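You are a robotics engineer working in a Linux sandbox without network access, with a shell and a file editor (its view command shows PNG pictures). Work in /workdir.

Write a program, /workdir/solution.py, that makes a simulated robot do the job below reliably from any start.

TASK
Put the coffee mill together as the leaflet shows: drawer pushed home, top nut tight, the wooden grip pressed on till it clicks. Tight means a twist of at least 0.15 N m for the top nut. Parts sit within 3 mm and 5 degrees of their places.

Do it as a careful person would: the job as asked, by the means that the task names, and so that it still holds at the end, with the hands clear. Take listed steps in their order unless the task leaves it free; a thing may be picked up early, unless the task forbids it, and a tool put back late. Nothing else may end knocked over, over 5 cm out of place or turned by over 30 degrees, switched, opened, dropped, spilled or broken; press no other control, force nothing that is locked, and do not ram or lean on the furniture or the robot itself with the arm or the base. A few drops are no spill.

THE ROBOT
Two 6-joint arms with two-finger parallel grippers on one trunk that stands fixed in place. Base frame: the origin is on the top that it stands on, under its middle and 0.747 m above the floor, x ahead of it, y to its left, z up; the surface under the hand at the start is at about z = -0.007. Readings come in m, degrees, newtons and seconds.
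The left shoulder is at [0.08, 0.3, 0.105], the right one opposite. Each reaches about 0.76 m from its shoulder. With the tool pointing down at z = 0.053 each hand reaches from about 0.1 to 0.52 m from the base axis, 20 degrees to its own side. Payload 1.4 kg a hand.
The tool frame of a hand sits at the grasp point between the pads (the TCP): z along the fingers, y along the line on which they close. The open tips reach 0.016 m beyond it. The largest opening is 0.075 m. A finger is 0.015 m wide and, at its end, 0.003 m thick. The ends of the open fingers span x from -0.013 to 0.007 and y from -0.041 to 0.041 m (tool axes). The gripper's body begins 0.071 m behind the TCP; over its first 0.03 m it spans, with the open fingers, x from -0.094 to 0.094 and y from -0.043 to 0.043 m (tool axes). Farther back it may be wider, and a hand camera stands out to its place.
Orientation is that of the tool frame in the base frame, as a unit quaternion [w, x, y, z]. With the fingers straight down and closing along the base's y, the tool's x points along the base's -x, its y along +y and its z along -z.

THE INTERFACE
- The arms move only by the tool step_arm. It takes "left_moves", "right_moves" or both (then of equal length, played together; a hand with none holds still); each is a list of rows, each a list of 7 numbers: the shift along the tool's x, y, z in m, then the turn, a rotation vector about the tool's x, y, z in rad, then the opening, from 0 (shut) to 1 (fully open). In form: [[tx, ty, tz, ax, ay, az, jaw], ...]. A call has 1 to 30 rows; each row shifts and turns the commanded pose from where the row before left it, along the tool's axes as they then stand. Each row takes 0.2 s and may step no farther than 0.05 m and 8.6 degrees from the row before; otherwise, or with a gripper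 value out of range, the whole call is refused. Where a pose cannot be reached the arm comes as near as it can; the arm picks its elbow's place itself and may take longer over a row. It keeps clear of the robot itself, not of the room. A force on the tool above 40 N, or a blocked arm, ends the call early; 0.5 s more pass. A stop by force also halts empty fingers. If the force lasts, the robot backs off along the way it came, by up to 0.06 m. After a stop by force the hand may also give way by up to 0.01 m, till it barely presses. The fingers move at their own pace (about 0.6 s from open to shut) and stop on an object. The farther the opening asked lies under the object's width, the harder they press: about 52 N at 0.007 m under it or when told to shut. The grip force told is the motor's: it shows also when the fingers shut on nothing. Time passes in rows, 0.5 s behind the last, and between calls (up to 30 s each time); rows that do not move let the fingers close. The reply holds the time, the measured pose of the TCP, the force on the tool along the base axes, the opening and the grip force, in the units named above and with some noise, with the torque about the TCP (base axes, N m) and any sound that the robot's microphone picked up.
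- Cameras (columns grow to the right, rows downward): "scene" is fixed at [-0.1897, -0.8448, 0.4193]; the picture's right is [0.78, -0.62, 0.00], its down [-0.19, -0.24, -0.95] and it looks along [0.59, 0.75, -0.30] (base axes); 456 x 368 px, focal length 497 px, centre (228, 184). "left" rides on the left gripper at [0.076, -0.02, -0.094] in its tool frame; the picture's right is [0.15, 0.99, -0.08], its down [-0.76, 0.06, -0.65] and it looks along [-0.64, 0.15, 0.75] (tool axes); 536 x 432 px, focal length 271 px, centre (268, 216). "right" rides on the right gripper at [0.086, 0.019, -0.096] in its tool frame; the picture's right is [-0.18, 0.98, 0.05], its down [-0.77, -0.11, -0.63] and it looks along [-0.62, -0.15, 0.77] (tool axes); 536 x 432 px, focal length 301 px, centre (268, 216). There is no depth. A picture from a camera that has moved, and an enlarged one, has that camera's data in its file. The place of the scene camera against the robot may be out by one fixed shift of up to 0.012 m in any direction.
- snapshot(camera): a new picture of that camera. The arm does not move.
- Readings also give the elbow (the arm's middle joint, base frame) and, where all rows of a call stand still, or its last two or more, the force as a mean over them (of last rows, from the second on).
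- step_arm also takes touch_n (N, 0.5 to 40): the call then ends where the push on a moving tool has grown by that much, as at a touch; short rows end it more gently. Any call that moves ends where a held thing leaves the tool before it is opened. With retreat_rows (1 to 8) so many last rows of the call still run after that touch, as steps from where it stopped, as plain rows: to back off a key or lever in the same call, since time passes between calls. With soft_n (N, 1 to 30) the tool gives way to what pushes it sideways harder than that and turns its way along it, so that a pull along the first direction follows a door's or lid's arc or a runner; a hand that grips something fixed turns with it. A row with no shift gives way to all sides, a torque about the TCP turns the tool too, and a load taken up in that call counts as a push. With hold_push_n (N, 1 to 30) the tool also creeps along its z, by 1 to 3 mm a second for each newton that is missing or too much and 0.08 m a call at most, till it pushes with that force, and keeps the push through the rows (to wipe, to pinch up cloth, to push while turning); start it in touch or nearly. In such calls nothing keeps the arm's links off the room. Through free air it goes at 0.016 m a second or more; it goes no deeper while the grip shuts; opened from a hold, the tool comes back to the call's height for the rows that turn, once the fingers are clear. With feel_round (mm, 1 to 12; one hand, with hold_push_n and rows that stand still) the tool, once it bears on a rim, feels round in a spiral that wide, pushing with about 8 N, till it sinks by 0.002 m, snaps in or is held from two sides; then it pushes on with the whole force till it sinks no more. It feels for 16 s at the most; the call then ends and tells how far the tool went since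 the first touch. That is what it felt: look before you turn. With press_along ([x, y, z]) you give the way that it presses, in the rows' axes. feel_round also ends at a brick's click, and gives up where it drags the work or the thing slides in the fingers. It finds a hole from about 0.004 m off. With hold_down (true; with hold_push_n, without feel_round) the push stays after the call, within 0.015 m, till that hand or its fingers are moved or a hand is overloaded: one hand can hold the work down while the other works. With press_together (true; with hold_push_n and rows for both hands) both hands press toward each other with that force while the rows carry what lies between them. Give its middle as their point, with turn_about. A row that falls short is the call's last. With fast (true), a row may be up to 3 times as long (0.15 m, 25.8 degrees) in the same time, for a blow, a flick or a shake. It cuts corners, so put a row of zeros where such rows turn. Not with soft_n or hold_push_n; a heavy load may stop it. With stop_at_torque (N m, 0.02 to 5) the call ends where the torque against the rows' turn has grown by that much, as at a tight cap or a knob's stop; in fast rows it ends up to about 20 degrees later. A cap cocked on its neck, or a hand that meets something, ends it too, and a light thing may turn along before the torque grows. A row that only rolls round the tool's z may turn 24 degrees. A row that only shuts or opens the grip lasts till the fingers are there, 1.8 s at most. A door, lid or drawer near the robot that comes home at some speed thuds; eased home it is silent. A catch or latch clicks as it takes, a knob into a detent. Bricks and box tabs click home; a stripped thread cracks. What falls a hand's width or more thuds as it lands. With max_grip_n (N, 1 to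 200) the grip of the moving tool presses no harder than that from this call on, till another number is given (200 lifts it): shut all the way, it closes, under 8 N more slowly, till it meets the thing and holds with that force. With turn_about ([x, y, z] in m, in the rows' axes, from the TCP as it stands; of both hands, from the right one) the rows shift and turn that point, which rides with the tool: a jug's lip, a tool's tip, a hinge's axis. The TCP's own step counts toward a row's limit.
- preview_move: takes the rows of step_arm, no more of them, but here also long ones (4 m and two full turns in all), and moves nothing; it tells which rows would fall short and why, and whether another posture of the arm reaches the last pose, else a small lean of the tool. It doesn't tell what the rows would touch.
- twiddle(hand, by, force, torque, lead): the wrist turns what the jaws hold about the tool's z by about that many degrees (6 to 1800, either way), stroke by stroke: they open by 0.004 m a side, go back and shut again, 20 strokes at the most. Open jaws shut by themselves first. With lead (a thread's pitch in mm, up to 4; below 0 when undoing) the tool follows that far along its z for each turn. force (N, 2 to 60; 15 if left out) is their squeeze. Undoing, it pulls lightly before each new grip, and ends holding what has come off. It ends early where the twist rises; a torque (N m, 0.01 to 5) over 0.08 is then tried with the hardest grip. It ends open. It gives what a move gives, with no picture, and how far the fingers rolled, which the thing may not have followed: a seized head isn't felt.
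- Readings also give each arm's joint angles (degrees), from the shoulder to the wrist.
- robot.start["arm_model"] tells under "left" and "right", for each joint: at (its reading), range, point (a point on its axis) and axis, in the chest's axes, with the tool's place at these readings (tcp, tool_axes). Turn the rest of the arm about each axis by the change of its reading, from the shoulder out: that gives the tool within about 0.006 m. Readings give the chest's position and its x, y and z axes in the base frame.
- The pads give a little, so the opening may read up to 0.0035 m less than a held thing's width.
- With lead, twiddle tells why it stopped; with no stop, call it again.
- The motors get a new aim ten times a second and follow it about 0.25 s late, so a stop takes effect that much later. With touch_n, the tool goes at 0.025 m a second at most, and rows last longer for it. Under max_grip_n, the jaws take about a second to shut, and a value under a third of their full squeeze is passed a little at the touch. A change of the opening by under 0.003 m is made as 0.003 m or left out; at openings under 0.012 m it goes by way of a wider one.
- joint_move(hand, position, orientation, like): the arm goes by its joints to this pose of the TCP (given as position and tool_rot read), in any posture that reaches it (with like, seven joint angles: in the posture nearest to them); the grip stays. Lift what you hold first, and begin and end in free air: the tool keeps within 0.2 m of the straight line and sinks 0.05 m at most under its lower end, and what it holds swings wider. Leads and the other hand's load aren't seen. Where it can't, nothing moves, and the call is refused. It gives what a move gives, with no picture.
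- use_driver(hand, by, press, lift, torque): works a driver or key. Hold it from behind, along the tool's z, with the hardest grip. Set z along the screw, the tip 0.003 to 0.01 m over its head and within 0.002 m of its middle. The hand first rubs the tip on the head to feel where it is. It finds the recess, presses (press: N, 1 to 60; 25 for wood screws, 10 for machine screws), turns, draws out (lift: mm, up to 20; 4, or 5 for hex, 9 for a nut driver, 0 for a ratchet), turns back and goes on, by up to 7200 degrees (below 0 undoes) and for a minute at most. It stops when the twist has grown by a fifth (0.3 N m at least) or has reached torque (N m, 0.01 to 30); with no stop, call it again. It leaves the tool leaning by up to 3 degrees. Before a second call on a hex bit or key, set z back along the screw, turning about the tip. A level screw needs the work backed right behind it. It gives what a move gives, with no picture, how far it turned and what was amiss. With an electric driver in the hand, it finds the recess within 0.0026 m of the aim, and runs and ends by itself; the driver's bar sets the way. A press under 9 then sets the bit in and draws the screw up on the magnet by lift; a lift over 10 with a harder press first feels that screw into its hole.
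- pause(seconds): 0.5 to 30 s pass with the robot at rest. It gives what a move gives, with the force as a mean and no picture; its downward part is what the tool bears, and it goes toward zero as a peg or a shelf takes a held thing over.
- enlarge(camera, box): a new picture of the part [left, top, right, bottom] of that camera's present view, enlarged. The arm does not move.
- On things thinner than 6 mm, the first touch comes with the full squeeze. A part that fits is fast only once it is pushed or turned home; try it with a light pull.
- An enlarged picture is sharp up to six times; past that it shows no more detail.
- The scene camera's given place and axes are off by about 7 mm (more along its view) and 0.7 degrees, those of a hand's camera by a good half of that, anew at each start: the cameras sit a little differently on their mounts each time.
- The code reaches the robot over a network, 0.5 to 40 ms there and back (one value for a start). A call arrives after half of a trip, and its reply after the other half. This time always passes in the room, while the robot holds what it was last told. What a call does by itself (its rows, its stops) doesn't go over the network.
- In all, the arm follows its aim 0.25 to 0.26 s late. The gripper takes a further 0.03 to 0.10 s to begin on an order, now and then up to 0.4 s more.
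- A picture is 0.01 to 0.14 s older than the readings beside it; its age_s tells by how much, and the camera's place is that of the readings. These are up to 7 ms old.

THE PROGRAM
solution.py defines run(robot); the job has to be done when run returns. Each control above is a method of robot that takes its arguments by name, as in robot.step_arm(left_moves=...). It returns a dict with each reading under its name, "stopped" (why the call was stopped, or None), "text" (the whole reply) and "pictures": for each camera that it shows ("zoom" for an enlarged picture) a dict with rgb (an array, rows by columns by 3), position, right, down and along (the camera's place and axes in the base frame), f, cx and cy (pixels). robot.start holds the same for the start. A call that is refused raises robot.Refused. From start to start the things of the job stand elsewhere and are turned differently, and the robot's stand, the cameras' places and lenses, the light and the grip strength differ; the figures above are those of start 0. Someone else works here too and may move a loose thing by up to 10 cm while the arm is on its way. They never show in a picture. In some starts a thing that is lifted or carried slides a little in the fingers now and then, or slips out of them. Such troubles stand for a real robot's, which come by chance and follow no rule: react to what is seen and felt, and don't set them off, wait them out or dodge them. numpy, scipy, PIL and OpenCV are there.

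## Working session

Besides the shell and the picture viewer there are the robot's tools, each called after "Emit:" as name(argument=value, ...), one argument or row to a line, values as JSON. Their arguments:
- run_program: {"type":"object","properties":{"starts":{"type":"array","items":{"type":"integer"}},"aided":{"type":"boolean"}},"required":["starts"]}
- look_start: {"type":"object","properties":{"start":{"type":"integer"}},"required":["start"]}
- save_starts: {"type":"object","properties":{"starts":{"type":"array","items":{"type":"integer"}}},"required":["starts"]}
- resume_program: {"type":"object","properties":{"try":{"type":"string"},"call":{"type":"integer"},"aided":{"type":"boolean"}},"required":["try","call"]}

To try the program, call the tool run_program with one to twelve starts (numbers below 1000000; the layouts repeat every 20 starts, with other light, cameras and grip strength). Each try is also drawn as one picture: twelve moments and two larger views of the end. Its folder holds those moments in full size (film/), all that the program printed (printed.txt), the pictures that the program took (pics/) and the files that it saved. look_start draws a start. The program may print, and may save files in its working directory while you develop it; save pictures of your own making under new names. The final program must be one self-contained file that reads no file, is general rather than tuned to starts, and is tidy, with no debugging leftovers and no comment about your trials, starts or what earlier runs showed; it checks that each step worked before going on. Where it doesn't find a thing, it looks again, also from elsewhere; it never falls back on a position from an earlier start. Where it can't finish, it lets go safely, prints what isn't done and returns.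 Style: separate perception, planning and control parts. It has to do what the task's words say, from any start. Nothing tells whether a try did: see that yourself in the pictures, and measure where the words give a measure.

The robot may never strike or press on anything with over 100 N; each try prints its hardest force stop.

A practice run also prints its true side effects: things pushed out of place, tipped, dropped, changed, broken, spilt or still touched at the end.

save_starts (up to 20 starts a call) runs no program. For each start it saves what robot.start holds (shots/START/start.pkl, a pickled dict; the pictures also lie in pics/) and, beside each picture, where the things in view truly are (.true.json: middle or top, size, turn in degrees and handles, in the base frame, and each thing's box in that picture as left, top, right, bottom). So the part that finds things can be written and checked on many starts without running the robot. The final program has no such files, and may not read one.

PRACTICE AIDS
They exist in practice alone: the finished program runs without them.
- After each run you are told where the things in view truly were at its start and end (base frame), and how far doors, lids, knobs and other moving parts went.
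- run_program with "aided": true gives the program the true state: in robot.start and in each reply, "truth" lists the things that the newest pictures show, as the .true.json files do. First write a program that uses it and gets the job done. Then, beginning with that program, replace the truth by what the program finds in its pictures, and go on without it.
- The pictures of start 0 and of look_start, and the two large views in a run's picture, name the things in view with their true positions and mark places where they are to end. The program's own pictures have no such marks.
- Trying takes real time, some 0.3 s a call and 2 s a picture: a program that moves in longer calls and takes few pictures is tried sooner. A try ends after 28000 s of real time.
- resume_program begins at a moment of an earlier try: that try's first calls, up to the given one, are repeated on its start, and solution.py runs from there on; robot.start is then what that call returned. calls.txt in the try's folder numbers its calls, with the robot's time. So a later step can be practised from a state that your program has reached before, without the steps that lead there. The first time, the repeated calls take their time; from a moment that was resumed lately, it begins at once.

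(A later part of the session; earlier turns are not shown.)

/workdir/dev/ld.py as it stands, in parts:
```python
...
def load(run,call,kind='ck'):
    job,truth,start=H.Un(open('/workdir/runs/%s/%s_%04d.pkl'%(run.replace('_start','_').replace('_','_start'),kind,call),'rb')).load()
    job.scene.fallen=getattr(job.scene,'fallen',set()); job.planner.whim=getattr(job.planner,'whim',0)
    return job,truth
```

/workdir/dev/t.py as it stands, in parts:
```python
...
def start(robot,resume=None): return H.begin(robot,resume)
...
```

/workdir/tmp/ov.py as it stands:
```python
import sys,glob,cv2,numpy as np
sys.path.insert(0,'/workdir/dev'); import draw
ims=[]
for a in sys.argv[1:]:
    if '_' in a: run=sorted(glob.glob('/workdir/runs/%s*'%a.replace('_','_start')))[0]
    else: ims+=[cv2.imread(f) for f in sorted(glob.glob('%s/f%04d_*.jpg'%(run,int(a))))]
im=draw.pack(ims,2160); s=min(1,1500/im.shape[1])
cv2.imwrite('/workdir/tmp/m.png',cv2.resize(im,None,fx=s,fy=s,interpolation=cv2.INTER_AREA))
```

View /workdir/tmp/m.png

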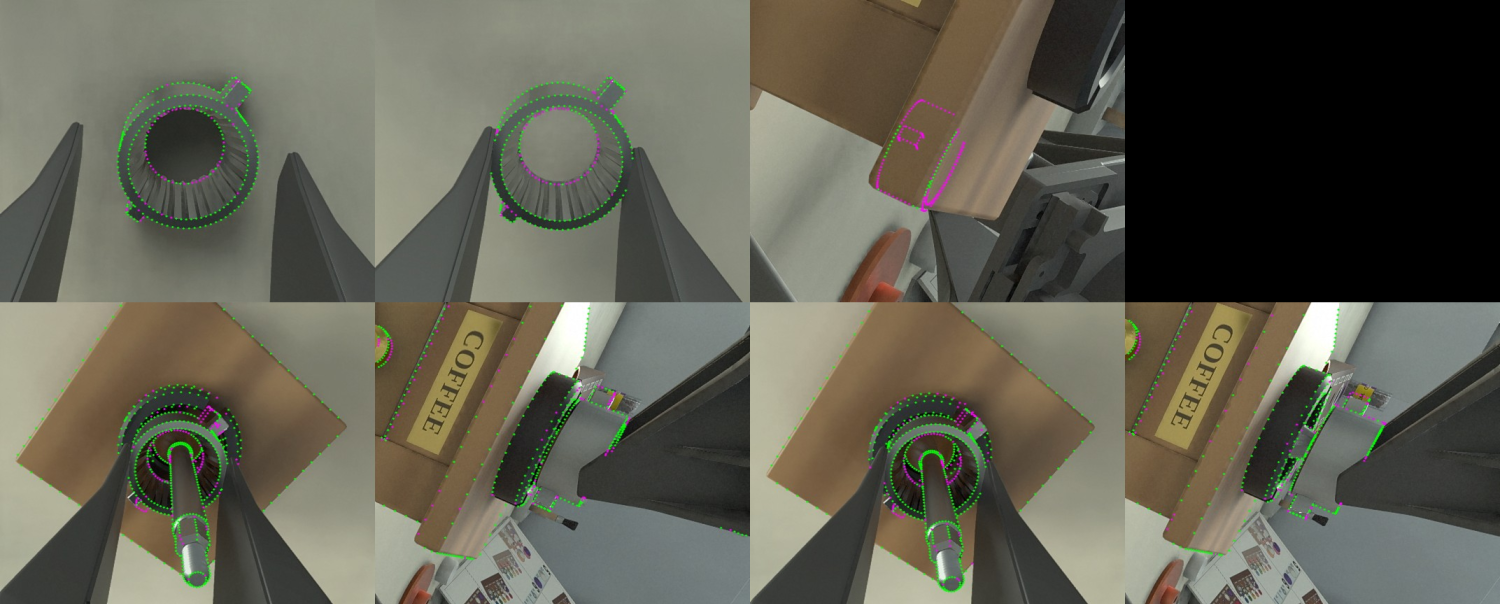

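```bash
cd /workdir && ./ev 051_130 | grep -n "ring" | head -20; W=150 ./ev 051_130 280 400 'fit|TEXT|gap|gate|down' | head -50
```

```text
10:72 search ring .65 [250.2 -253.2 10.3 0]
12:72 site [255. -15. 0] .00 cost 4.32 50.27 ['ring', 'drawer']
13:74 take ring right .39
33:260 MARK put the ring on
34:263 take ring right 1.67
35:293 gate [.2 0 -2.6] TRUE ring c=[0 1. 111.5] yaw 1 tilt 1 z [99. 122.]
36:297 seat ring [.3 10.5 1.2] TRUE ring c=[0 1. 110.5] yaw 0 tilt 2 z [99. 121.]
37:303 seat ring [.9 12.7 .2] TRUE ring c=[0 1. 112.5] yaw 0 tilt 0 z [102. 123.]
38:323 gate [-.2 .5 -2.1] TRUE ring c=[1. 0 111.5] yaw 5 tilt 1 z [99. 122.]
39:327 seat ring [.4 9.8 3.] TRUE ring c=[0 1. 109.5] yaw 4 tilt 3 z [97. 122.]
40:332 seat ring [1.2 13.5 .9] TRUE ring c=[-1. .9 113.5] yaw -4 tilt 1 z [102. 124.]
41:340 gate [.2 .4 -2.5] TRUE ring c=[1. 1. 110.5] yaw 9 tilt 1 z [99. 121.]
42:344 seat ring [.6 10.6 .8] TRUE ring c=[0 1. 110.5] yaw 8 tilt 1 z [99. 121.]
43:351 seat ring [2.1 13. .4] TRUE ring c=[-1.1 1.9 113.5] yaw -4 tilt 0 z [102. 123.]
44:351 TROUBLE the ring doesn't go down
45:351 MARK put the ring on
46:371 gate [-.1 .1 -5.2] TRUE ring c=[1.1 0 107.5] yaw 1 tilt 1 z [96. 118.]
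47:375 seat ring [.8 .1 .6] TRUE ring c=[.1 0 100.5] yaw 0 tilt 0 z [89. 110]
48:379 placed ring [.6 .1 .4] TRUE ring c=[.1 0 100.5] yaw 0 tilt 0 z [89. 110]
284 fit f0284_43_ring_mill ring .69 mill .80 drawer .00 shaft .70 | [0 .1 .2 -.6 -.2 -.2] [.4 -2. .6 0 0 -.2] [-.1 -.3 0 -.2 .1 0] [0 -1. .3 -.1 -.1 -
287 fit f0287_44_ring_mill ring .66 mill .81 drawer .00 shaft .74 | [0 0 0 .1 .3 -.1] [-1.7 .8 .2 0 0 .1] [0 -.1 0 -.2 -.1 0] [-1.5 -.3 .4 -.1 -.1 -.2
293 gate [.2 0 -2.6] TRUE ring c=[0 1. 111.5] yaw 1 tilt 1 z [99. 122.]
294 down [.4 .1 10]
296 fit f0296_45_ring_mill ring .70 mill .82 drawer .00 shaft .69 | [0 0 0 .1 -.1 .7] [.9 -.4 -.7 0 0 -.1] [-.1 -.1 -.1 -.1 0 0] [-.7 -.9 -.2 0 -.1 -.
297 seat ring [.3 10.5 1.2] TRUE ring c=[0 1. 110.5] yaw 0 tilt 2 z [99. 121.]
302 fit f0302_46_ring_mill ring .71 mill .77 drawer .00 shaft .70 | [0 .1 -.1 0 .2 -.1] [.9 -.5 .4 0 0 -.1] [0 -.1 0 0 0 0] [.1 -1.7 0 0 -.1 -.1]
303 seat ring [.9 12.7 .2] TRUE ring c=[0 1. 112.5] yaw 0 tilt 0 z [102. 123.]
305 fit f0305_47_ring_mill ring .70 mill .78 drawer .00 shaft .70 | [0 0 0 .1 .2 -.4] [.1 -.1 -.1 0 0 -.1] [0 0 .1 -.1 0 0] [.4 -2. -.1 0 -.2 -.1]
310 fit f0310_48_ring_mill ring .68 mill .77 drawer .00 shaft .71 | [0 .1 .1 0 -.3 0] [-.9 .3 0 0 0 .1] [0 .1 0 .1 .2 0] [-.4 -1.1 .1 -.1 -.1 -.2]
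323 gate [-.2 .5 -2.1] TRUE ring c=[1. 0 111.5] yaw 5 tilt 1 z [99. 122.]
324 down [-1.2 2.1 8.7]
326 fit f0326_49_ring_mill ring .75 mill .83 drawer .00 shaft .67 | [-.2 .2 0 -3.3 -2.1 0] [-.7 .6 -.9 0 0 .1] [0 0 -.1 -.2 -.1 0] [-1.1 -.9 -.8 -.1 -
327 seat ring [.4 9.8 3.] TRUE ring c=[0 1. 109.5] yaw 4 tilt 3 z [97. 122.]
331 fit f0331_50_ring_mill ring .70 mill .84 drawer .00 shaft .72 | [0 .1 -.1 -.7 -.3 -.2] [1. -.5 .7 0 0 -.1] [0 .1 0 .1 0 0] [-.3 -1.3 -.1 0 -.1 -.1
332 seat ring [1.2 13.5 .9] TRUE ring c=[-1. .9 113.5] yaw -4 tilt 1 z [102. 124.]
334 fit f0334_51_ring_mill ring .70 mill .82 drawer .00 shaft .73 | [0 0 0 .1 -.1 .1] [-.1 .1 0 0 0 0] [.1 .1 0 0 0 0] [-.5 -1.2 -.1 0 -.1 -.1]
338 fit f0338_52_ring_mill ring .70 mill .81 drawer .00 shaft .71 | [0 0 0 -.3 .1 -.2] [0 -.2 0 0 0 -.1] [0 -.1 0 0 0 0] [-.3 -1.3 -.2 -.1 -.1 -.2]
340 gate [.2 .4 -2.5] TRUE ring c=[1. 1. 110.5] yaw 9 tilt 1 z [99. 121.]
341 down [-1.6 1.7 10.2]
343 fit f0343_53_ring_mill ring .74 mill .80 drawer .00 shaft .73 | [-.2 .1 .1 -1.2 -1. -.1] [-1.2 .9 -.3 0 0 .2] [-.1 .1 0 0 0 0] [-1.6 -.6 -.4 0 -.1
344 seat ring [.6 10.6 .8] TRUE ring c=[0 1. 110.5] yaw 8 tilt 1 z [99. 121.]
350 fit f0350_54_ring_mill ring .72 mill .83 drawer .00 shaft .74 | [0 0 0 -.1 -.3 .5] [1.3 -2. .2 0 0 -3.4] [.1 .1 0 .1 0 0] [.9 -2.1 -.1 0 -.1 -.2]
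351 seat ring [2.1 13. .4] TRUE ring c=[-1.1 1.9 113.5] yaw -4 tilt 0 z [102. 123.]
351 TROUBLE the ring doesn't go down
351 MARK put the ring on
359 fit f0359_55_mill mill .72 | [-1.4 3.1 -.1 0 0 .1]
365 fit f0365_56_ring_mill ring .70 mill .81 drawer .00 shaft .73 | [-.1 0 -.1 -.3 -.2 -.4] [.2 -2.3 .5 0 0 -.1] [0 -.2 .1 0 .1 0] [-.4 -1.2 .2 0 -.2 
368 fit f0368_57_ring_mill ring .69 mill .80 drawer .00 shaft .71 | [.1 0 0 0 .3 0] [.6 -.3 -.3 0 0 -.1] [-.1 0 0 -.1 0 0] [0 -1.3 -.1 -.1 -.2 -.2]
371 gate [-.1 .1 -5.2] TRUE ring c=[1.1 0 107.5] yaw 1 tilt 1 z [96. 118.]
372 down [-1.1 .8 .1]
374 fit f0374_58_ring_mill ring .76 mill .82 drawer .00 shaft .67 | [0 0 0 0 -.1 .3] [-.9 .3 -.1 0 0 .1] [0 .1 0 .1 .1 0] [-.7 -1.3 -.2 0 -.2 -.1]
375 seat ring [.8 .1 .6] TRUE ring c=[.1 0 100.5] yaw 0 tilt 0 z [89. 110]
379 fit f0379_59_ring_mill ring .81 mill .86 drawer .00 shaft .76 | [-.2 0 .1 -.5 0 .1] [.1 0 -.1 0 0 0] [0 0 -.1 -.1 0 0] [-.5 -1.3 -.2 0 -.2 -.2]
379 placed ring [.6 .1 .4] TRUE ring c=[.1 0 100.5] yaw 0 tilt 0 z [89. 110]
379 MARK put the hopper on
386 fit f0386_60_mill mill .72 | [-.7 -1.4 .7 0 0 -.1] [-.7 -2.4 -.4 -.3 -.2 -.2]
386 take hopper left .00
389 fit f0389_61_hopper hopper .81 | [.1 0 1.1 0 0 0]
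394 fit f0394_62_hopper hopper .84 | [0 .2 -.4 0 0 0]
398 gap 3.50 1.98
```

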